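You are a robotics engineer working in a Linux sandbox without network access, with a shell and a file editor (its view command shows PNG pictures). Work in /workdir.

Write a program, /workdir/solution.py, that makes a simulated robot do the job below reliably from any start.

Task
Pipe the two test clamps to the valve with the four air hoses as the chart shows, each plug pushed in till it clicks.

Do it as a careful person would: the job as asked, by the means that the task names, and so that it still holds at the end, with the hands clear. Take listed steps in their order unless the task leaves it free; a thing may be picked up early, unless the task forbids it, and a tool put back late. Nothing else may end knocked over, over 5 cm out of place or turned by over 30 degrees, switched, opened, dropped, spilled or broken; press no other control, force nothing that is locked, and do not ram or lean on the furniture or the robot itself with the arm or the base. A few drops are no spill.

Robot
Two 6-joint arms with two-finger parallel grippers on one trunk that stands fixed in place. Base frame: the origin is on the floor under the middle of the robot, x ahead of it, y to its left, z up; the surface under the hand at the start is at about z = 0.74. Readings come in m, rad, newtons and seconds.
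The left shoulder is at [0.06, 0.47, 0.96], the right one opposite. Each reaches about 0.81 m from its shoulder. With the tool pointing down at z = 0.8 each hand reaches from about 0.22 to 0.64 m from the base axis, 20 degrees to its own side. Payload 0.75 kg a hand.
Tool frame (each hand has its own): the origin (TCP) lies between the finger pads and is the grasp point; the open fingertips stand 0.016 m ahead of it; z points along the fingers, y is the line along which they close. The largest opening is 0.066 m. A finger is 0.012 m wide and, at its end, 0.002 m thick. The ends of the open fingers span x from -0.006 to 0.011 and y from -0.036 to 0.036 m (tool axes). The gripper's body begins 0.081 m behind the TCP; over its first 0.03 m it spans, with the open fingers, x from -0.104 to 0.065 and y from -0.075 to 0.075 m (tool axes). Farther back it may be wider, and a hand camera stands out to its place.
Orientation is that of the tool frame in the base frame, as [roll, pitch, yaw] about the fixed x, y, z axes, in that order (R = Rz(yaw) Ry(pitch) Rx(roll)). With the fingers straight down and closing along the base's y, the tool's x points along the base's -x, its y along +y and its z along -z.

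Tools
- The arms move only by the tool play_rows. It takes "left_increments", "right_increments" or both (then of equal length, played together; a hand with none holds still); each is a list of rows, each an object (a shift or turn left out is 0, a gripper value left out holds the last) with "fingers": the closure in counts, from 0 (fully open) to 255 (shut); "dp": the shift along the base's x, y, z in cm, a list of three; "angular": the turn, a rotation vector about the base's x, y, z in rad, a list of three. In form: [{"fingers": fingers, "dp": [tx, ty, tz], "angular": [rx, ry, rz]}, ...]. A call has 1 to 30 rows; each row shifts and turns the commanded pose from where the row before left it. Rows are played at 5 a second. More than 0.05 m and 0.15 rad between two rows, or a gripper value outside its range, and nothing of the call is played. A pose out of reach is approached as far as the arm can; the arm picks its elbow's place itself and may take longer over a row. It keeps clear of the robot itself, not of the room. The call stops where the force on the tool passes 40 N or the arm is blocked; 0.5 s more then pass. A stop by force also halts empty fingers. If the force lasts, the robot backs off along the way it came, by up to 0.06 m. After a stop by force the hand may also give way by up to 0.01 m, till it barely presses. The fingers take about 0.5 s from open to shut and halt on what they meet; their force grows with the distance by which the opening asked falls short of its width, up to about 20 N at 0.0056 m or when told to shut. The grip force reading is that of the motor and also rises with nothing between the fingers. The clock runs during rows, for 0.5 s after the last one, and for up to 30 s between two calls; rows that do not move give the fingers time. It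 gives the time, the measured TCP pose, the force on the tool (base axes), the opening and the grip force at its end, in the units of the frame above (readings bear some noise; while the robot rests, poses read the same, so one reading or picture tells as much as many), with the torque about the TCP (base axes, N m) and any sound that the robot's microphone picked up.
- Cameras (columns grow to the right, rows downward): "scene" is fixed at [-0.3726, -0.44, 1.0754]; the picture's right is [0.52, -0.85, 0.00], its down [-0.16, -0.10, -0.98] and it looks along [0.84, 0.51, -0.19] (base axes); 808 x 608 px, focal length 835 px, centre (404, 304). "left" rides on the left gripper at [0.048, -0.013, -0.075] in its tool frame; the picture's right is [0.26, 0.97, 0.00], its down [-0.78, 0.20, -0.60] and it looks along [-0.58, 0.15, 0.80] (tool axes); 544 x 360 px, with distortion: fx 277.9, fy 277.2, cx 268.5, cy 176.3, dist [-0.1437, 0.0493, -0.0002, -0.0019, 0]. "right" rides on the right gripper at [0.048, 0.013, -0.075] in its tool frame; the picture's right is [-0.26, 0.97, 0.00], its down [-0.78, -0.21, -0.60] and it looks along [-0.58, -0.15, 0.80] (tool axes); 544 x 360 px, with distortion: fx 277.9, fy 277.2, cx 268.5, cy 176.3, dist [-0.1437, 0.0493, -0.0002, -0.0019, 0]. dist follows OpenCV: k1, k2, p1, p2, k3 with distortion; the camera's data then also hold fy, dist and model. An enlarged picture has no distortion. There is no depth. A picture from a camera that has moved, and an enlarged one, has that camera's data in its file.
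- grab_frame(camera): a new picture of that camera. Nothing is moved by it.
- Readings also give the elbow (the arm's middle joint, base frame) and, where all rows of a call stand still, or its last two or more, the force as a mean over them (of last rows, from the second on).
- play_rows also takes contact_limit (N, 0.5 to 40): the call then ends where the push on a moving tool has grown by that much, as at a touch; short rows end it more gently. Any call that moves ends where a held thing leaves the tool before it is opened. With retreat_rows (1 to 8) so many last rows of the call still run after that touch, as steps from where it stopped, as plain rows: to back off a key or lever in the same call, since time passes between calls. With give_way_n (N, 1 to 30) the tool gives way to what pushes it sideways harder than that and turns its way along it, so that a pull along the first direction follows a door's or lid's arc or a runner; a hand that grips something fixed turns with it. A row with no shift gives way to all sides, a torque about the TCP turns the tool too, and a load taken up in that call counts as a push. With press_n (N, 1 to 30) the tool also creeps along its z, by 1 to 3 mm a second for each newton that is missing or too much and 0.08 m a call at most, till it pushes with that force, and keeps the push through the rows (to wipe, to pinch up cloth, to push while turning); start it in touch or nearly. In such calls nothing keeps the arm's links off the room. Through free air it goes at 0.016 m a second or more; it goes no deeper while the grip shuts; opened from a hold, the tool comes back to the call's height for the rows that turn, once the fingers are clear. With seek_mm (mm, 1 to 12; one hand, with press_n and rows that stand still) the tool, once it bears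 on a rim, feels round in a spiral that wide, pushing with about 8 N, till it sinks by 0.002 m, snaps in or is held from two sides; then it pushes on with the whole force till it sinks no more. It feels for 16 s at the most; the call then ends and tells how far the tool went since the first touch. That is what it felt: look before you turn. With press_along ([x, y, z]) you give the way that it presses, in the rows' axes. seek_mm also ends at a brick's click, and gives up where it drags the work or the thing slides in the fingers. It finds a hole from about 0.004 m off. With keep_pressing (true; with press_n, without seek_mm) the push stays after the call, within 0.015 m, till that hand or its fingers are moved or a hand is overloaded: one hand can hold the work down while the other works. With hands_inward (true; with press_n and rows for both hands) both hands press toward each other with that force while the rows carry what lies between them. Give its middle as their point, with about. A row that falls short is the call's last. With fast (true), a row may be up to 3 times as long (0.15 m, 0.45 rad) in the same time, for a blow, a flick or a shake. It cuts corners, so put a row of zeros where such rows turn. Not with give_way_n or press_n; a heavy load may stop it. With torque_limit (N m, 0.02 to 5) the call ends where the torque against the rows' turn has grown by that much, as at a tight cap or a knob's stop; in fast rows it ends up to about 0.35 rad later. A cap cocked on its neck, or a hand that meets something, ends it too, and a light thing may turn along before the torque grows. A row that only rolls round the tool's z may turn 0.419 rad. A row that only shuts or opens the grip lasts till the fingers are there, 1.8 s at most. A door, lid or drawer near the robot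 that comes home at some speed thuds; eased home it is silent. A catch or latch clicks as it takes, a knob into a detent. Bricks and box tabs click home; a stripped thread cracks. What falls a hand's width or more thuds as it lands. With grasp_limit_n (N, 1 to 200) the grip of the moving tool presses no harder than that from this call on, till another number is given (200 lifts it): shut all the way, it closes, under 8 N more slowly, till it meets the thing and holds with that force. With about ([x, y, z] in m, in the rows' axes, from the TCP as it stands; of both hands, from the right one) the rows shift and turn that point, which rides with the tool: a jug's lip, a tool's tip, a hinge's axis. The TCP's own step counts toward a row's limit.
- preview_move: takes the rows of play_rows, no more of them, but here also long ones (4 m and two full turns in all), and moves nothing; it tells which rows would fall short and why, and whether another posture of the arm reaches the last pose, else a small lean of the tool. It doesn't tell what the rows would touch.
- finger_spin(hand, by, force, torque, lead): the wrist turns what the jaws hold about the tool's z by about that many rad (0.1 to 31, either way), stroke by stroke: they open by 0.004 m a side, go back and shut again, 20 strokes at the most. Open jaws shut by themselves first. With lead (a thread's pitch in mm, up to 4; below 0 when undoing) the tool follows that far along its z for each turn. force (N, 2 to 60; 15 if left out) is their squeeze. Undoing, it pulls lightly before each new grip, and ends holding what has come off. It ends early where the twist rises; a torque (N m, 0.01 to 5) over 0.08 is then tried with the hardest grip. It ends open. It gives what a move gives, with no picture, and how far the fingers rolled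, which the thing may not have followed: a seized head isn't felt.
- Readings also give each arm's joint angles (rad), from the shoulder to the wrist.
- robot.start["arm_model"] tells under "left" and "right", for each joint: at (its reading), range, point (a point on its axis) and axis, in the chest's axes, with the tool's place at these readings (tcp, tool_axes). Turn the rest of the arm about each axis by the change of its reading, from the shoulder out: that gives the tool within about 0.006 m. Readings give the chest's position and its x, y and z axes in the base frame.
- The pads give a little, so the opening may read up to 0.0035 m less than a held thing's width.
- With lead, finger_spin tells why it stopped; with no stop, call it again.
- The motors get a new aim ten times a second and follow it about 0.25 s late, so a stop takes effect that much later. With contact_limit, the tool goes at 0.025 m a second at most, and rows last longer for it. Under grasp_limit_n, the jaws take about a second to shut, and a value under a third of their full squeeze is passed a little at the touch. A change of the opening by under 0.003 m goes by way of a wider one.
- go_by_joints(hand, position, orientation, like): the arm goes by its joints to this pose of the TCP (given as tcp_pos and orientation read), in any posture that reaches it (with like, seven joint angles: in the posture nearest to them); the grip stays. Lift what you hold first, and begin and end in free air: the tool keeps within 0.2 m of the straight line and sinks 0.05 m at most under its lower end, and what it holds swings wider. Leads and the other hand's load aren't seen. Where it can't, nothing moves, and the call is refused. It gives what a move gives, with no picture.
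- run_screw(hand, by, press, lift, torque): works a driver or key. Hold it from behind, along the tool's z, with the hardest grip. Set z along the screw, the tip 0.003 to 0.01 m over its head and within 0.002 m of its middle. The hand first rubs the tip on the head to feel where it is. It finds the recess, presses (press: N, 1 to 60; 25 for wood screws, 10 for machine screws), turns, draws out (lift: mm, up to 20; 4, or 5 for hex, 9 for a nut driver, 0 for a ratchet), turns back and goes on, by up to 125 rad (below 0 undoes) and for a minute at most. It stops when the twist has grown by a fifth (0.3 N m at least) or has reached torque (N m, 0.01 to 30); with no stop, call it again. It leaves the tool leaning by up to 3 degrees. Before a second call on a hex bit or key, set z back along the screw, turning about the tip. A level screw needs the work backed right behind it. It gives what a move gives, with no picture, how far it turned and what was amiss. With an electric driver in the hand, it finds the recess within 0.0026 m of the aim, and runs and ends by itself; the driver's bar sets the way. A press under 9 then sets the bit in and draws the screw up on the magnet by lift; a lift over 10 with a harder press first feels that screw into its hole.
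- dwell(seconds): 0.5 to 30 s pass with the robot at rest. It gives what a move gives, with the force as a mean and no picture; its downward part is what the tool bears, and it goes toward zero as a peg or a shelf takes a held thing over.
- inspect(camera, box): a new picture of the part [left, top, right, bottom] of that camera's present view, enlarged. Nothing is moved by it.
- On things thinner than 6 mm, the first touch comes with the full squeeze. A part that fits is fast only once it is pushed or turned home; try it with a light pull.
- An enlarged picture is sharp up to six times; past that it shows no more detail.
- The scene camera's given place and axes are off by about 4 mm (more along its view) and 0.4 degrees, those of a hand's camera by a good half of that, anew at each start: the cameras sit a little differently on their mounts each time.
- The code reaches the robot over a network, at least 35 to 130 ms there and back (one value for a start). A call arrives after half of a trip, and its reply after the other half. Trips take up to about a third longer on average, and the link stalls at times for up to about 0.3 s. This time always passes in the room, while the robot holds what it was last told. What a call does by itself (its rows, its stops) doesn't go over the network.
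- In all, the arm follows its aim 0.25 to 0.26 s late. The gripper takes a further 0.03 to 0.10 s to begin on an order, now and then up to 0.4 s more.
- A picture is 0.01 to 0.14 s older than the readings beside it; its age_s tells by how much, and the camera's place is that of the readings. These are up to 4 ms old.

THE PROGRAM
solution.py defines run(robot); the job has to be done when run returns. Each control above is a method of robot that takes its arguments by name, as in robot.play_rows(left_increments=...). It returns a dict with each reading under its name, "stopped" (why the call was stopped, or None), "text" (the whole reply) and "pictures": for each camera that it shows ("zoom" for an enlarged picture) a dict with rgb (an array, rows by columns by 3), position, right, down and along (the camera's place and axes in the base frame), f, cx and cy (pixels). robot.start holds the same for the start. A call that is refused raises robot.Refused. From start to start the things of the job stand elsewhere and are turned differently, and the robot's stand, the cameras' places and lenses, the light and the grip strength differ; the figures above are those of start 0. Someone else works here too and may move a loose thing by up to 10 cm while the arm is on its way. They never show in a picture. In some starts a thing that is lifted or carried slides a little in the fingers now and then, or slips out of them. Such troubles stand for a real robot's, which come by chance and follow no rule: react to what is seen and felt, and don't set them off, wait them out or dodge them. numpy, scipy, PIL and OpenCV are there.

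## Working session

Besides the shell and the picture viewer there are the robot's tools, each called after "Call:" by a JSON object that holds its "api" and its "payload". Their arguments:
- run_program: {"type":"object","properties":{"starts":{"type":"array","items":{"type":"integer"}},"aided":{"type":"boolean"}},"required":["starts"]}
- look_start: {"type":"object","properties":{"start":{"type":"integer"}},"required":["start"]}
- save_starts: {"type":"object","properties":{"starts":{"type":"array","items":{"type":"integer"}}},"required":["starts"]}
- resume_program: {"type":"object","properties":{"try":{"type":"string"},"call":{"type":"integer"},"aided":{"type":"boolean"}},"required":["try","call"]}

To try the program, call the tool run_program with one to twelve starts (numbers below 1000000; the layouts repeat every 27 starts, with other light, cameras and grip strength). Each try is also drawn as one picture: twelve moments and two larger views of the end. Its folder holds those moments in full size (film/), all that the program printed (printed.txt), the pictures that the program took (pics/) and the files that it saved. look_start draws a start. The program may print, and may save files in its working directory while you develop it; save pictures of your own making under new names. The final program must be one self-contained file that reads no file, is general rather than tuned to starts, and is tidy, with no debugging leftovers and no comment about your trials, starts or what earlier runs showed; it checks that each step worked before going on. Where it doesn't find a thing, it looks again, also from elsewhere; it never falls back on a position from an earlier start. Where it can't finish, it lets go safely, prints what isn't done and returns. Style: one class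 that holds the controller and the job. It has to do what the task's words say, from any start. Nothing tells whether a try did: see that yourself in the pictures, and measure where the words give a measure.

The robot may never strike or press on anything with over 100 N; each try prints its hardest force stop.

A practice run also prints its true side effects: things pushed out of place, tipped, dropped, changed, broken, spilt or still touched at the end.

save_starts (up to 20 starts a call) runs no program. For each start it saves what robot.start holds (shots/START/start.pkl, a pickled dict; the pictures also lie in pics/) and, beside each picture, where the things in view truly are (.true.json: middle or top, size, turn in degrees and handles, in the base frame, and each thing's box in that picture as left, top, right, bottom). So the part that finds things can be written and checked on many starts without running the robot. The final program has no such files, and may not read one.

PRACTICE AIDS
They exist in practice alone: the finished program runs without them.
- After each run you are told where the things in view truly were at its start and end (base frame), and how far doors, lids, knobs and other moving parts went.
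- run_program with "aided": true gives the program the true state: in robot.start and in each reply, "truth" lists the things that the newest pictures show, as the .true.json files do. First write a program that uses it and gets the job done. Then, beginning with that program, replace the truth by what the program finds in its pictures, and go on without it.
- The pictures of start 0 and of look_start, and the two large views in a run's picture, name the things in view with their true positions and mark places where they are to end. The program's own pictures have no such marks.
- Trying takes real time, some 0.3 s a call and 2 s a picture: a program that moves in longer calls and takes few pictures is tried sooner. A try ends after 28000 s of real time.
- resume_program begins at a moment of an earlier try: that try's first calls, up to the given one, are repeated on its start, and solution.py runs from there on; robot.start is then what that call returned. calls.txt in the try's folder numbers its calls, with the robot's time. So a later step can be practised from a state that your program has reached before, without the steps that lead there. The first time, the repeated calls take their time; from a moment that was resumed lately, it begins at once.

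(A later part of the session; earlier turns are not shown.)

```bash
cd /workdir && wc -l prog.py && sed -n 1,330p prog.py
```

```text
1006 prog.py
"""Pipes the two test clamps to the valve with the four air hoses.

Lengths are in metres. All places are in the rig's frame: its origin is on the bench under the
middle of the row of ports, x goes into the ports, y to the left and z up. A pose is
[x, y, z, heading, tilt, roll], the angles in degrees; a held plug points along the heading.
"""
from itertools import combinations, product
from types import SimpleNamespace

import cv2
import numpy as np
from scipy import ndimage
from scipy.optimize import least_squares
from scipy.spatial import cKDTree
from scipy.spatial.transform import Rotation

# The chart: each hose's port on the valve and on its clamp, the inner loops first.
CHART = {"black": ("B1", "SILL OPEN"), "red": ("B2", "BELT SHUT"),
         "blue": ("A1", "SILL SHUT"), "green": ("A2", "BELT OPEN")}
# Hues as seen against the bench: the direction in log-chroma and the strength at which they begin.
HUES = {"red": (3, 0.18), "brass": (-72, 0.06), "green": (-157, 0.08), "blue": (132, 0.17)}

# The rig: its ports, and its blocks as (front, y, half width, height).
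PORTS = {name: np.array([0, y, 0.040]) for name, y in [
    ("SILL SHUT", 0.255), ("SILL OPEN", 0.195), ("A1", 0.075), ("B1", 0.025),
    ("A2", -0.025), ("B2", -0.075), ("BELT SHUT", -0.195), ("BELT OPEN", -0.255)]}
ROW = np.array(list(PORTS.values()))
BLOCKS = [(0, 0, 0.1, 0.075), (0.005, 0.05, 0.015, 0.1), (0, 0.225, 0.055, 0.075),
          (0.035, 0.225, 0.035, 0.135), (0.015, 0.15, 0.15, 0.012)]
PORT_RADIUS, PORT_BORE = 0.0097, 0.0053
BENCH_HEIGHT = 0.74
GRID = np.stack(np.meshgrid(np.arange(-0.32, 0.1, 0.001), np.arange(-0.62, 0.62, 0.001),
                            [0.005], indexing="ij"), -1)[:, :, 0].astype(np.float32)

# A plug, from the middle of its sleeve towards its tip: (material, [(length, radius), ...]).
PLUG = [("other", [(-0.04, 0.0033), (-0.0205, 0.0033)]),
        ("other", [(-0.0205, 0.0037), (-0.011, 0.0055)]),
        ("sleeve", [(-0.011, 0.0066), (-0.0102, 0.0074), (0.0102, 0.0074), (0.011, 0.0068)]),
        ("brass", [(0.011, 0.007), (0.0175, 0.007)]),
        ("brass", [(0.0175, 0.0035), (0.0285, 0.0035), (0.031, 0.0025), (0.032, 0.0005)])]
MATERIALS = ["other", "sleeve", "brass"]
EDGE_NOISE = 1.0
ENTERED, SEATED = 0.005, 0.0145
NOSE, SLEEVE_RADIUS, HOSE_RADIUS, HOSE_LENGTH = 0.032, 0.0075, 0.0033, 0.465

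# The arm: the half width of each joint's friction band (rad) and its stiffness (N m/rad).
JOINTS = [0, 1, 3, 4, 5, 6]
PLAY = np.array([0.002, 0.019, 0.008, 0, 0, 0])
STIFFNESS = np.array([140, 320, 290, 76, 220, 200])
WRIST, REACH, FULL_REACH = 0.2, 0.575, 0.595
FINGERS_DOWN = np.diag([-1.0, 1.0, -1.0])
FINGERTIP, FINGER_SLOPE, FULL_OPENING = 0.016, 0.35, 0.066
GRIPPER = np.array(
    [(x * (0.006 + FINGER_SLOPE * d), y * (0.014 + 0.5 * d), FINGERTIP - d)
     for d in np.arange(0.004, 0.07, 0.008) for x in (-1, 0, 1) for y in (-1, 1)]
    + [(x, y, -0.08) for x in np.linspace(-0.035, 0.035, 5) for y in np.linspace(-0.075, 0.075, 11)]
    + [(x, y, z) for x, z in ((0.065, -0.07), (-0.06, -0.1), (-0.104, -0.1)) for y in (-0.02, 0, 0.02)])
TILT = 20

# Poses of the left hand (mirrored for the right one) and the picture rows that are enlarged.
ROW_VIEW = np.array([-0.22, 0.10, 0.29, -15, 35, 0])
PORT_VIEWS = np.array([[-0.16, 0.26, 0.19, 0, 20, 0], [-0.15, 0.06, 0.15, 0, 20, 0],
                       [-0.16, 0.10, 0.19, 35, 15, 0], [-0.15, 0.30, 0.17, -50, 15, 0]])
WATCH = np.array([-0.09, 0.25, 0.49, 90, -35, -5])
ELSEWHERE = np.array([[0, 0, 0, 0, 0, 0], [0.02, 0.05, 0, 0, 0, 0], [-0.04, -0.03, 0, 0, 0, 0]])
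LAYING = np.array([[-0.04, 0.33, 0.5, -70, 40, 0], [-0.06, 0.07, 0.25, -60, 25, 0], [-0.07, 0, 0.15, -40, 20, 0],
                   [-0.075, 0, 0.06, 0, 20, 0]])
SET_ASIDE = np.array([-0.1, 0.03, 0.025, -90, TILT, 0])
WHOLE, HALVES, HOVER, SLIT = (0, 360), [(0, 205), (155, 360)], (0, 180), (100, 250)
# Where the plug is aimed, push after push, from where the port is seen (to the arm's side, up).
AIMS = np.array([[0, 0, 0], [0, 0, 1.5], [0, -1.2, -0.7], [0, 1.2, -0.7]]) / 1000
ROUNDS = 30


def turn(vector):
    return Rotation.from_rotvec(vector).as_matrix()


def turn_between(a, b):
    return Rotation.from_matrix(b @ a.T).as_rotvec()


def tool_axes(pose):
    heading, tilt, roll = np.asarray(pose, float)[..., 3:].T
    angles = np.stack([heading, roll, -tilt], -1)
    return Rotation.from_euler("ZXY", angles, degrees=True).as_matrix() @ FINGERS_DOWN


def shifted(pose, shift):
    return np.concatenate([pose[..., :3] + shift, pose[..., 3:]], -1)


def drawn_back(pose, distance):
    return shifted(pose, -distance * tool_axes(pose)[..., 2])


def wrap(angle, about=0):
    return (angle - about + 180) % 360 - 180 + about


def along(heading):
    return np.stack([np.cos(np.radians(heading)), np.sin(np.radians(heading))], -1)


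def heading_of(vector):
    return np.degrees(np.arctan2(vector[..., 1], vector[..., 0]))


def length(vector):
    return np.linalg.norm(vector, axis=-1)


def sample(image, points):
    """The values of a top-view image at these places."""
    cells = np.rint((points[..., :2] - GRID[0, 0, :2]) * 1000).astype(int)
    cells = np.clip(cells, 0, np.array(image.shape) - 1)
    return image[cells[..., 0], cells[..., 1]]


def blur(image, sigma):
    return cv2.GaussianBlur(image.astype(np.float32), (0, 0), sigma)


def shade(tint, name):
    """How clearly (0 to 1) each log-chroma value has the named hue."""
    direction, faint = HUES[name]
    tint = tint * np.exp(-1j * np.radians(direction))
    return np.clip((tint.real - abs(tint.imag) - faint) / 0.24, 0, 1).astype(np.float32)


def greyness(tint):
    """How clearly (0 to 1) each log-chroma value is neutral, unlike a shadow on the bench."""
    tint = blur(tint.real, 1) + 1j * blur(tint.imag, 1)
    return np.clip(1.9 - abs(tint - (-0.04 + 0.12j)) / 0.09, 0, 1)


def disc(size):
    return cv2.getStructuringElement(cv2.MORPH_ELLIPSE, (size, size))


def solid(mask, size, speck=25):
    """The mask with its highlights filled in and its specks left out."""
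    mask = cv2.morphologyEx(mask.astype(np.uint8), cv2.MORPH_CLOSE, disc(size))
    _, labels, stats, _ = cv2.connectedComponentsWithStats(mask)
    return (stats[:, cv2.CC_STAT_AREA] > speck)[labels] & (mask > 0)


def project(view, points):
    seen = (points - view.place) @ (view.axes @ view.lens.T)
    return seen[..., :2] / np.maximum(seen[..., 2:], 1e-3)


def rays(view, pixels):
    return np.insert(pixels, 2, 1, axis=-1) @ (view.axes @ np.linalg.inv(view.lens)).T


def unproject(view, pixels, height):
    ray = rays(view, pixels)
    return view.place + ray * (height - view.place[2]) / np.minimum(ray[..., 2:], -1e-3)


def past_fingers(view, ray, margin):
    """Which of these lines of sight pass over the fingertips or between the fingers."""
    x, y, z = np.moveaxis(ray @ view.tool, -1, 0)
    eye = view.arm.eye
    half_width = 0.006 + FINGER_SLOPE * (FINGERTIP - eye[2])
    tip = (FINGERTIP - eye[2]) / np.maximum(z, 1e-6)
    enter = (eye[0] - half_width) / np.maximum(-x - FINGER_SLOPE * z, 1e-6)
    leave = np.minimum(tip, (eye[0] + half_width) / np.maximum(FINGER_SLOPE * z - x, 1e-6))
    widest = np.maximum(abs(eye[1] + enter * y), abs(eye[1] + leave * y))
    return (eye[0] + tip * x > 0.011 + margin) | (widest < view.gap / 2 - margin)


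def plug_parts(centre, axis):
    """A plug as convex parts: (material, points)."""
    across = np.cross(axis, [0, 0, 1]) / np.hypot(axis[0], axis[1])
    rim = along(np.arange(0, 360, 15)) @ [across, np.cross(axis, across)]
    return [(material, np.concatenate([centre + s * axis + r * rim for s, r in rings]))
            for material, rings in PLUG]


def plug_axis(layout):
    """The direction of a held plug in the tool's frame."""
    tilt, skew = np.radians(layout[3:5])
    return np.array([-np.cos(tilt), skew, np.sin(tilt)])


def port_parts(centre):
    corners = np.insert(along(np.arange(30, 390, 60)), 0, 0, axis=1)
    return [("brass", centre + PORT_RADIUS * corners), ("other", centre + PORT_BORE * corners - [1e-4, 0, 0])]


def outline(view, parts):
    """Points on the visible borders of the materials, as blends of the parts' points.

    Gives their blends, their outward normals in the picture and their materials.
    """
    pixels = project(view, np.concatenate([points for _, points in parts]))
    firsts = np.cumsum([0] + [len(points) for _, points in parts])
    drawing = np.zeros(view.light.shape, np.uint8)
    blends, normals, materials = [], [], []
    for index in np.argsort([-length(points.mean(0) - view.place) for _, points in parts]):
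        material, own = MATERIALS.index(parts[index][0]), pixels[firsts[index]:firsts[index + 1]]
        hull = firsts[index] + cv2.convexHull(own.astype(np.float32), returnPoints=False).ravel()
        cv2.fillConvexPoly(drawing, np.rint(pixels[hull]).astype(np.int32), material)
        for a, b in zip(hull, np.roll(hull, -1)):
            side = pixels[b] - pixels[a]
            count = int(length(side) / 2) + 1
            for share, sign in product((np.arange(count) + 0.5) / count, (1, -1)):
                blends.append(np.bincount([a, b], [1 - share, share], len(pixels)))
                normals.append(sign * side[::-1] * [1, -1] / length(side))
    blends, normals = np.array(blends), np.array(normals)
    inside, outside = (ndimage.map_coordinates(drawing, (blends @ pixels + reach * normals).T[::-1], order=0, cval=9)
                       for reach in (-2, 2))
    visible = (inside != outside) & (inside > 0) & (np.maximum(inside, outside) < 9)
    return blends[visible], normals[visible], inside[visible]


def fit_outline(view, maps, parts_of, x, expected, spread):
    """The parameters, near the expected ones, at which the parts' outlines lie on the materials' edges.

    Also gives the share of the outline that was found.
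    """
    def pixels_of(x):
        return project(view, np.concatenate([points for _, points in parts_of(x)]))

    scale = view.lens[0, 0] / length(parts_of(x)[0][1].mean(0) - view.place)
    maps = np.stack([blur(maps[name], 0.7) for name in MATERIALS[1:]])
    for reach in scale * np.geomspace(0.004, 0.0005, 14):
        blends, normals, materials = outline(view, parts_of(x))
        points = blends @ pixels_of(x)
        offsets = np.linspace(-2, 2, 33) * reach
        columns, rows = np.moveaxis(points[:, None] + offsets[:, None] * normals[:, None], -1, 0)
        profiles = ndimage.map_coordinates(maps, [materials[:, None] - 1 + 0 * rows, rows, columns], order=1, mode="nearest")
        drops = np.maximum(-np.gradient(profiles, axis=1), 0) * np.exp(-(offsets / reach) ** 2 / 2)
        misses = drops ** 2 @ offsets / ((drops ** 2).sum(1) + 1e-9)
        trust = np.clip(drops.sum(1) * 3 - 0.3, 0, 1) / (1 + (2 * misses / reach) ** 2)
        slopes = np.array([((blends @ pixels_of(x + step) - points) * normals).sum(1)
                           for step in np.diag(spread) / 100]) * 100
        weighted = slopes * trust / (EDGE_NOISE * reach) ** 2
        x = x + spread * np.linalg.solve(weighted @ slopes.T + np.eye(len(x)), weighted @ misses + (expected - x) / spread)
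    return x, trust.mean()


class Piping:
    def __init__(self, robot):
        self.robot = robot
        self.reply = robot.start
        self.origin, self.frame = np.array([0.49, 0, BENCH_HEIGHT]), np.eye(3)
        self.arms = [self.make_arm("left", 1), self.make_arm("right", -1)]
        self.sightings = []
        self.edge = -0.3
        self.fitted = set()
        self.tries = dict.fromkeys(CHART, 0)
        self.tried_spots = []
        self.heard = ""
        self.heights = self.obstacles()

    def obstacles(self, margin=0.004):
        """The height of the rig and its fitted plugs over each place on the bench."""
        blocks = [(front, side * y, half_width, height) for front, y, half_width, height in BLOCKS for side in (1, -1)]
        blocks += [(-0.04, PORTS[name][1], SLEEVE_RADIUS, PORTS[name][2] + SLEEVE_RADIUS) for name in self.fitted]
        return np.max([(height + margin) * (GRID[..., 0] > front - margin) * (abs(GRID[..., 1] - y) < half_width + margin)
                       for front, y, half_width, height in blocks], axis=0)

    # ---- The arms ----

    def make_arm(self, name, side):
        model, camera = self.reply["arm_model"][name], self.reply["pictures"][name]
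        chest = np.array(self.reply["chest position"])
        axes = np.array(model["axis"])[JOINTS]
        tcp, tool = self.reading(name)
        arm = SimpleNamespace(
            name=name, side=side, mirror=np.array([1, side, 1, side, 1, side]),
            rest=np.array(model["at"])[JOINTS], points=np.array(model["point"])[JOINTS] + chest,
            axes=axes / length(axes)[:, None], tcp=model["tcp"] + chest,
            tool=Rotation.from_matrix(np.transpose(model["tool_axes"])).as_matrix(),
            eye=(camera["position"] - tcp) @ tool,
            eye_axes=tool.T @ np.c_[camera["right"], camera["down"], camera["along"]],
            limits=(np.array(model["range"])[JOINTS] + [0.1, -0.1]).T,
            offset=np.zeros(6), sag=np.zeros(6), bench=0.07 - 0.17j,
            bias=np.array([0, -0.0005 * side, 0.0008]), put_down=None)
        self.read(arm)
        arm.aim = arm.q
        return arm

    def reading(self, name):
        turned = Rotation.from_euler("xyz", self.reply[name + "_orientation"])
        return np.array(self.reply[name + "_tcp_pos"]), turned.as_matrix()

    def read(self, arm):
        coarse = np.array(self.reply[arm.name + "_joint angles"])[JOINTS]
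        arm.q = self.inverse(arm, *self.reading(arm.name), coarse)
        arm.gap = self.reply[arm.name + "_finger_gap"]
        arm.force = np.array(self.reply[arm.name + "_contact_force"]) @ self.frame

    @staticmethod
    def forward(arm, q):
        """The tool's place, axes and Jacobian in the base frame."""
        R, shift, axes, points = np.eye(3), np.zeros(3), [], []
        for axis, point, step in zip(arm.axes, arm.points, turn(arm.axes * (q - arm.rest)[:, None])):
            axes.append(R @ axis)
            points.append(R @ point + shift)
            shift = shift + R @ (point - step @ point)
            R = R @ step
        tcp = R @ arm.tcp + shift
        return tcp, R @ arm.tool, np.hstack([np.cross(axes, tcp - np.array(points)), axes]).T

    def inverse(self, arm, tcp, tool, q):
        for _ in range(30):
            p, R, J = self.forward(arm, q)
            error = np.r_[tcp - p, turn_between(R, tool)]
            if abs(error).max() < 1e-6:
                break
            step = np.linalg.solve(J.T @ J + 1e-6 * np.eye(6), J.T @ error)
            q = q + step * min(1, 0.4 / abs(step).max())
        return q

    def hand(self, arm, q):
        """The tool's true place and axes at these joint readings."""
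        p, R, _ = self.forward(arm, q + arm.offset)
        return (p - self.origin) @ self.frame, self.frame.T @ R

    def joints(self, arm, pose, q):
        """The joint readings, near q, at which the tool truly has this pose."""
        place, axes = self.origin + self.frame @ pose[:3], self.frame @ tool_axes(pose)
        return self.inverse(arm, place, axes, q + arm.offset) - arm.offset

    def pose(self, arm):
        p, R = self.hand(arm, arm.q)
```

```bash
cd /workdir && sed -n 330,700p prog.py
```

```text
        p, R = self.hand(arm, arm.q)
        heading, roll, tilt = Rotation.from_matrix(R @ FINGERS_DOWN).as_euler("ZXY", degrees=True)
        return self.unwound(arm, np.r_[p, heading, -tilt, roll])

    def to_wrist(self, arm, poses):
        return drawn_back(poses, WRIST)[..., :3] - (arm.points[1] - self.origin) @ self.frame

    def unwound(self, arm, pose):
        """The pose with its heading counted so that the wrist stays within its range."""
        return np.r_[pose[:3], wrap(pose[3], heading_of(self.to_wrist(arm, pose))), pose[4:]]

    def overreach(self, arm, poses):
        """How far the poses lie beyond the arm's reach; a degree of twist counts as 1 mm."""
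        wrist = self.to_wrist(arm, poses)
        twist = abs(wrap(poses[..., 3] - heading_of(wrist)))
        return np.max([length(wrist) - REACH, 0.19 - length(wrist), (twist - 150) / 1000], axis=0)

    def within_reach(self, arm, pose):
        wrist = self.to_wrist(arm, pose)
        return shifted(pose, wrist * (min(1, FULL_REACH / length(wrist)) - 1))

    def collides(self, poses):
        points = poses[..., None, :3] + GRIPPER @ np.swapaxes(tool_axes(poses), -1, -2)
        heights = sample(self.heights, points)
        return ((heights > 0) & (points[..., 2] < heights)).any(-1)

    def listen(self, reply):
        self.heard += "".join(line for line in reply["text"].splitlines() if "heard" in line)
        return reply

    def send(self, arm, rows):
        self.reply = self.listen(self.robot.play_rows(**{arm.name + "_increments": rows}))
        for each in self.arms:
            self.read(each)
        if self.reply["stopped"]:
            arm.aim = arm.q
            raise RuntimeError(f"the {arm.name} arm was stopped: {self.reply['stopped']}")
        if "out of reach" in self.reply["text"]:
            arm.aim = arm.q + arm.sag
            raise RuntimeError(f"the {arm.name} arm fell short")

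    def aim(self, arm, aims):
        """Leads the commanded pose through these joint angles."""
        rows, last = [], self.forward(arm, arm.aim)
        for aim in aims:
            now = self.forward(arm, aim)
            shift, twist = now[0] - last[0], turn_between(last[1], now[1])
            count = int(max(length(shift) / 0.04, length(twist) / 0.14)) + 1
            rows += [{"dp": list(100 * shift / count), "angular": list(twist / count)}] * count
            last = now
        arm.aim = aims[-1]
        for first in range(0, len(rows), 30):
            self.send(arm, rows[first:first + 30])

    def move(self, arm, *goals, pace=0.025, learn=True):
        """Goes through the poses; each joint is led by its friction band and its sag."""
        path = [self.pose(arm)]
        for goal in goals:
            way = self.unwound(arm, goal) - path[-1]
            count = int(max(length(way[:3]) / pace, abs(way[3:]).max() / 7)) + 1
            path += list(np.linspace(path[-1], path[-1] + way, count + 1)[1:])
        q = before = arm.q
        lead, aims = np.clip(arm.aim - arm.q - arm.sag, -PLAY, PLAY), []
        for pose in path[1:]:
            step = np.clip(self.joints(arm, self.within_reach(arm, pose), q), *arm.limits) - q
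            q = q + step
            lead = lead + (PLAY * np.sign(step) - lead) * np.minimum(abs(step) / 0.001, 1)
            aims.append(q + arm.sag + lead)
        self.aim(arm, aims)
        if learn:
            lag = arm.aim - arm.q
            sag = np.where(abs(arm.q - before) > 0.002, lag - lead, np.clip(arm.sag, lag - PLAY, lag + PLAY))
            arm.sag = np.clip(arm.sag + (sag - arm.sag) * 0.6, -0.09, 0.09)

    def advance(self, arm, line, step, learn=True):
        """Steps along a line parallel to x, far enough that neither shoulder nor elbow has to turn back."""
        here = np.r_[self.pose(arm)[0], line[1:]]
        q = self.joints(arm, here, arm.q)
        rates = (self.joints(arm, shifted(here, [0.001, 0, 0]), q) - q) / 0.001
        ahead = np.clip(((arm.q - q) / rates)[1:3].max(), 0, 0.003)
        self.move(arm, shifted(here, [ahead + step, 0, 0]), learn=learn)

    def press(self, arm, line, force):
        """Presses along a line parallel to x: towards the rig, or away from it with a force below 0."""
        q = self.joints(arm, np.r_[self.pose(arm)[0] + 0.001 * np.sign(force), line[1:]], arm.q)
        J, inwards = self.forward(arm, q)[2], np.r_[self.frame[:, 0], 0, 0, 0]
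        lead = PLAY * np.clip(np.linalg.solve(J, inwards) * 2, -1, 1) * np.sign(force)
        self.aim(arm, [q + arm.sag + lead + force * inwards @ J / STIFFNESS])

    def park(self, arm, variant=0):
        """Lifts the hand clear, to where its camera overlooks this arm's half of the bench."""
        too_far = max(self.origin[0] - 0.47, 0)
        pose = (WATCH + ELSEWHERE[variant % len(ELSEWHERE)] - too_far * np.array([1, 0, 0, 0, 0, 110])) * arm.mirror
        pose[1] -= self.origin[1]
        if length(self.pose(arm)[:3] - pose[:3]) > 0.02:
            self.move(arm, pose, pace=0.035)

    def set_fingers(self, arm, opening):
        self.send(arm, [{"fingers": max(int(round(255 * (1 - opening / FULL_OPENING))), 0)}])

    # ---- Finding the rig ----

    def picture(self, arm, rows):
        half = (rows[1] - rows[0]) * 272 // 360
        box = [272 - half, rows[0], 272 + half, rows[1]]
        data = self.listen(self.robot.inspect(camera=arm.name, box=box))["pictures"]["zoom"]
        tool = np.c_[data["right"], data["down"], data["along"]] @ arm.eye_axes.T
        tool = Rotation.from_matrix(tool).as_matrix()
        red, green, blue = np.moveaxis(np.log(blur(data["rgb"], 0.6) + 10), -1, 0)
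        return self.locate(SimpleNamespace(
            arm=arm, gap=arm.gap, q=self.inverse(arm, data["position"] - tool @ arm.eye, tool, arm.q),
            light=(red + green + blue) / 3, tint=red - green + 1j * (blue - green) - arm.bench,
            lens=np.array([[data["f"], 0, data["cx"]], [0, data["f"], data["cy"]], [0, 0, 1]])))

    def locate(self, view):
        view.tcp, view.tool = self.hand(view.arm, view.q)
        view.place, view.axes = view.tcp + view.tool @ view.arm.eye, view.tool @ view.arm.eye_axes
        return view

    @staticmethod
    def brass_spots(view):
        """The pixels at the middle of all brass things of about a port's size."""
        brass = ndimage.binary_fill_holes(solid(shade(view.tint, "brass") > 0, 5, 6))
        _, _, stats, pixels = cv2.connectedComponentsWithStats(brass.astype(np.uint8))
        distance = length(unproject(view, pixels, ROW[0, 2]) - view.place)
        size = np.sqrt(stats[:, cv2.CC_STAT_AREA]) * distance / view.lens[0, 0]
        return pixels[(size > 0.004) & (size < 0.022) & (distance < 0.8)]

    def match_row(self, view):
        """Picks out the row of ports by its spacing."""
        pixels = self.brass_spots(view)
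        spots, row = unproject(view, pixels, ROW[0, 2]) @ [1, 1j, 0], ROW @ [1, 1j, 0]
        best, match = 5.2, None
        for first, second, (a, b) in product(spots, spots, combinations(row, 2)):
            scale = (second - first) / (b - a)
            if abs(scale - 1) < 0.4:
                misses = abs(first + scale * (row[:, None] - a) - spots) / 0.012
                score = np.maximum(1 - misses.min(1) ** 2, 0).sum()
                if score > best:
                    hit = misses.min(1) < 1
                    best, match = score, (view, ROW[hit], pixels[misses.argmin(1)[hit]])
        return match

    def match_near(self, view):
        """Pairs each port with the brass spot where it is expected."""
        pixels = self.brass_spots(view)
        misses = length(unproject(view, pixels, ROW[0, 2]) - ROW[:, None])
        clear = past_fingers(view, ROW - view.place, 0.002)
        inside = (abs(project(view, ROW) / view.light.shape[::-1] - 0.5) < 0.475).all(1)
        hit = ((misses < 0.02).sum(1) == 1) & clear & inside
        return (view, ROW[hit], pixels[misses[hit].argmin(1)]) if hit.any() else None

    def calibrate(self):
        """Fits the rig's place and the offsets of the joint readings to all sightings of ports."""
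        def misfit(x):
            self.origin, self.frame = x[:3].copy(), turn([0, 0, x[3]])
            for arm, offset in zip(self.arms, x[4:].reshape(2, 6)):
                arm.offset = offset.copy()
            misses = [(project(self.locate(view), places) - pixels).ravel() / view.lens[0, 0] / 0.008
                      for view, places, pixels in self.sightings]
            return np.concatenate(misses + [x[4:] / 0.03, [(x[2] - BENCH_HEIGHT) / 0.002]])

        yaw = np.radians(heading_of(self.frame[:, 0]))
        start = np.r_[self.origin, yaw, self.arms[0].offset, self.arms[1].offset]
        misfit(least_squares(misfit, start, loss="soft_l1", f_scale=2, x_scale=0.02).x)

    def balance_white(self, view):
        """Notes the bench's colour as this camera shows it, unless the bench is overexposed."""
        seen, flat = self.visible(view)
        seen &= GRID[..., 0] > -0.2
        if np.median(flat(view.light)[seen]) < np.log(240):
            view.arm.bench += np.median(flat(view.tint.real)[seen]) + 1j * np.median(flat(view.tint.imag)[seen])

    def find_edge(self, view):
        seen, flat = self.visible(self.locate(view))
        light = np.ma.median(np.ma.array(flat(view.light), mask=~seen), axis=1)
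        x = GRID[:, 0, 0]
        level = np.ma.median(light[(x > -0.15) & (x < -0.03)])
        self.edge = x[np.ma.filled(light < level - 0.25, False) & (x < -0.15)].max(initial=self.edge)

    def find_rig(self):
        for arm in self.arms:
            self.set_fingers(arm, FULL_OPENING)
            self.park(arm)
            from_above = self.picture(arm, WHOLE)
            self.balance_white(from_above)
            for tilt in (0, -8, 8, -16, 16):
                self.move(arm, (ROW_VIEW + [0, 0, 0, 0, tilt, 0]) * arm.mirror)
                match = self.match_row(self.picture(arm, WHOLE))
                if match:
                    break
            else:
                raise RuntimeError(f"the {arm.name} camera does not find the ports")
            self.sightings.append(match)
            self.calibrate()
            for pose in PORT_VIEWS:
                self.move(arm, pose * arm.mirror)
                match = self.match_near(self.picture(arm, WHOLE))
                if match:
                    self.sightings.append(match)
                    self.calibrate()
            self.find_edge(from_above)
            self.park(arm)

    # ---- Finding the hoses ----

    def visible(self, view):
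        """What of the bench the picture shows, and a function that turns a picture into a top view."""
        pixels = project(view, GRID).astype(np.float32)

        def flat(image):
            return cv2.remap(image.astype(np.float32), pixels, None, cv2.INTER_LINEAR)

        seen = (flat(np.ones(view.light.shape)) > 0.99) & (GRID[..., 0] > self.edge)
        ray = GRID[seen] - view.place
        clear = past_fingers(view, ray, 0.003) & (length(ray) < 0.73)
        for height in (0.005, 0.025, 0.045, 0.075, 0.1, 0.135):
            if height < view.place[2]:
                clear &= sample(self.heights, view.place + ray * (view.place[2] - height) / -ray[:, 2:]) < height
        seen[seen] = clear
        return seen, flat

    def top_view(self, view):
        """Adds to a picture what of the bench it shows, and a mask of each material on it."""
        view.seen, flat = self.visible(view)
        view.masks = {name: solid(view.seen & (flat(shade(view.tint, name)) > 0.3), 3) for name in HUES}
        coloured = ndimage.binary_dilation(np.any(list(view.masks.values()), axis=0))
        light = flat(view.light)
        dark = cv2.morphologyEx(light * view.seen, cv2.MORPH_CLOSE, disc(33)) - light > 0.5
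        view.masks["black"] = solid(view.seen & ~coloured & dark & (flat(greyness(view.tint)) > 0.5), 7)
        view.plugs = [plug for colour in CHART for plug in self.find_plugs(view.masks, colour)]
        for plug in view.plugs:
            forwards, sideways = ((GRID[..., :2] - plug.place[:2]) @ along(plug.heading + angle) for angle in (0, 90))
            ferrule = (abs(forwards + 0.016) < 0.009) & (abs(sideways) < 0.006)
            view.masks["black"] = solid(view.masks["black"] & ~ferrule, 1)
            view.masks[plug.colour] |= ferrule & (abs(sideways) < 0.004)
        return view

    def survey(self, views):
        """The masks and plugs on the bench, each place taken from the picture that shows most around it."""
        views = [self.top_view(view) for view in views]
        margins = [cv2.distanceTransform(view.seen.astype(np.uint8), cv2.DIST_L2, 3) for view in views]
        source = np.argmax(margins, axis=0)
        masks = {name: np.choose(source, [view.masks[name] for view in views]) for name in views[0].masks}
        found = [(sample(margin, plug.place), plug) for view, margin in zip(views, margins) for plug in view.plugs]
        plugs = []
        for _, plug in sorted(found, key=lambda pair: -pair[0]):
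            if all(other.colour != plug.colour or length(plug.place - other.place) > 0.035 for other in plugs):
                plugs.append(plug)
        return SimpleNamespace(masks=masks, plugs=sorted(plugs, key=lambda plug: -plug.score))

    def find_plugs(self, masks, colour):
        """Sleeves of this colour with brass at one end."""
        sleeves = blur(masks[colour], 4.5)
        peaks = (sleeves > 0.62) & (sleeves == cv2.dilate(sleeves, np.ones((21, 21))))
        headings = np.arange(-180, 180, 4)
        axes = np.stack([along(headings), along(headings + 90)], 1)
        nudges = np.array(list(product(range(-6, 7, 2), repeat=2))) / 1000
        plugs = []
        for peak in GRID[peaks][:, :2]:
            def share(image, lengths, widths):
                points = np.array(list(product(lengths, widths))) / 1000 @ axes
                return sample(image, peak + nudges[:, None, None] + points).mean(-1)

            sleeve = share(masks[colour], (-9, -5, 0, 5, 9), (-5, -2, 2, 5))
            brass = share(masks["brass"], (13, 16, 19, 22, 25, 28), (-2, 0, 2))
            flanks = share(masks[colour], (-18, -8, 0, 8), (-10, 10))
            score = sleeve + brass - flanks / 2
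            best = np.unravel_index(score.argmax(), score.shape)
            if sleeve[best] > 0.55 and brass[best] > 0.25:
                plugs.append(SimpleNamespace(colour=colour, place=np.r_[peak + nudges[best[0]], SLEEVE_RADIUS],
                                             heading=headings[best[1]], radius=SLEEVE_RADIUS, score=score[best]))
        return plugs

    def scene(self, bench, colour):
        """The loose plugs and straight bits of one hose, and the clutter around them."""
        own, anchors = bench.masks[colour], self.ports_fitted(colour)
        others = np.any([mask for name, mask in bench.masks.items() if name != colour], axis=0)
        plugs = [plug for plug in bench.plugs if plug.colour == colour][:2 - len(anchors)]
        bits, points = [], GRID[own][:, :2]
        tree = cKDTree(points)
        for seed in points[np.unique(np.rint(points / 0.012), axis=0, return_index=True)[1]]:
            centre = points[tree.query_ball_point(seed, 0.012)].mean(0)
            near = points[tree.query_ball_point(centre, 0.012)]
            if (len(near) > 60 and all(length(centre - plug.place[:2]) > 0.032 for plug in plugs)
                    and all(length(centre - anchor[:2]) > 0.15 for anchor in anchors)):
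                spread, directions = np.linalg.eigh(np.cov(near.T))
                if spread[0] < 0.003 ** 2 and spread[1] > 0.0055 ** 2:
                    bits.append(SimpleNamespace(place=np.r_[near.mean(0), HOSE_RADIUS],
                                                heading=heading_of(directions[:, 1]), radius=HOSE_RADIUS))
        return SimpleNamespace(colour=colour, arm=self.arm_for(colour), anchors=anchors, plugs=plugs, bits=bits,
                               own=own, others=others)

    def overview(self, variant):
        """The whole bench as both hands see it from above."""
        for arm in self.arms:
            self.park(arm, variant)
        return self.survey([self.picture(arm, rows) for arm in self.arms for rows in HALVES])

    def ports_fitted(self, colour):
        return [PORTS[name] for name in CHART[colour] if name in self.fitted]

    def arm_for(self, colour):
        return self.arms[int(PORTS[CHART[colour][1]][1] < 0)]

    @staticmethod
    def lies_under(masks, colour, other):
        """Whether a hose is in more pieces than the other where they meet. Black is too faint to tell by."""
        def pieces(a, b):
            labels = ndimage.label(masks[a], np.ones((3, 3)))[0]
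            count = len(np.unique(labels[masks[a] & ndimage.binary_dilation(masks[b], disc(9))]))
            return 1.5 if a == "black" and count else count

        return pieces(colour, other) > pieces(other, colour)

    @staticmethod
    def loose_end(scene):
        """Where the loose plug nearest to its arm lies, or would lie if the hose went on straight."""
        ends = [plug.place for plug in scene.plugs]
        known = scene.anchors + ends
        if len(known) < 2 and scene.bits:
            start = known[0] if known else min((bit.place for bit in scene.bits), key=lambda p: scene.arm.side * p[1])
            last = max(scene.bits, key=lambda bit: length(bit.place - start))
            way, onwards = (last.place - start)[:2], along(last.heading)
            hidden = max(HOSE_LENGTH - length(way), 0.03)
            ends.append(last.place + np.r_[hidden * onwards * np.sign(onwards @ way), 0])
        return max(ends, key=lambda end: scene.arm.side * end[1] - max(-0.25 - end[0], 0) * 9, default=None)

    @staticmethod
    def material_maps(view, colour):
        if colour == "black":
            sleeve = np.clip((np.percentile(view.light, 90) - view.light - 0.4) / 1.0, 0, 1)
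            sleeve = sleeve * greyness(view.tint)
        else:
            sleeve = shade(view.tint, colour)
        return {"sleeve": sleeve, "brass": shade(view.tint, "brass")}

    def measure_lying(self, view, plug):
        """Refines the place and heading of a plug from close by."""
        def parts(x):
            return plug_parts(np.r_[x[:2], SLEEVE_RADIUS], np.r_[along(x[2]), 0])

        start = np.r_[plug.place[:2] - 0.006 * along(plug.heading), plug.heading]
        x, _ = fit_outline(view, self.material_maps(view, plug.colour), parts, start, start, np.array([0.005, 0.005, 8]))
        plug.place[:2], plug.heading = x[:2], x[2]

    # ---- Picking up and towing ----

    def grips(self, arm, scene, spots, to_insert):
        """All ways for this arm to take hold at these spots, the best first."""
        if to_insert:
            ways = np.array(list(product([0], [TILT], [0, -8, 8, -15, 15])))
        else:
            ways = np.array(list(product([0, 180], [0, TILT], [0, -10, 10, -20, 20])))
        grips, things = [], scene.own | scene.others
        for spot in spots:
            forward, sideways = along(spot.heading), along(spot.heading + 90)
            beyond = np.arange(0.003, 0.0135, 0.001)
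            offsets = np.multiply.outer([1, -1], spot.radius + beyond)[..., None, None] * sideways
            taken = sample(things, spot.place[:2] + offsets + np.linspace(-0.008, 0.008, 9)[:, None] * forward)
            room = np.where(taken.mean(-1) > 0.2, beyond, beyond[-1]).min(-1)
            fingers = spot.radius + np.minimum(room / 2 - 0.0017, 0.005)
            crowding = np.clip((0.009 - room) / 0.006, 0, 1).sum() * 3

            poses = np.c_[np.zeros((len(ways), 3)), ways + [spot.heading, 0, 0]]
            axes = tool_axes(poses)
            height = spot.place[2] - spot.radius + (abs(axes[:, 2]) @ [0.006, fingers.mean(), FINGERTIP])
            depth = (spot.place[2] - height - 0.002 * axes[:, 2, 0]) / axes[:, 2, 2]
            poses[:, :3] = spot.place - 0.002 * axes[:, :, 0] - depth[:, None] * axes[:, :, 2]
            poses[:, :2] += sideways * (fingers[0] - fingers[1]) / 2
            possible = (self.overreach(arm, poses) < 0) & ~self.collides(poses) & ~self.collides(drawn_back(poses, 0.05))
```

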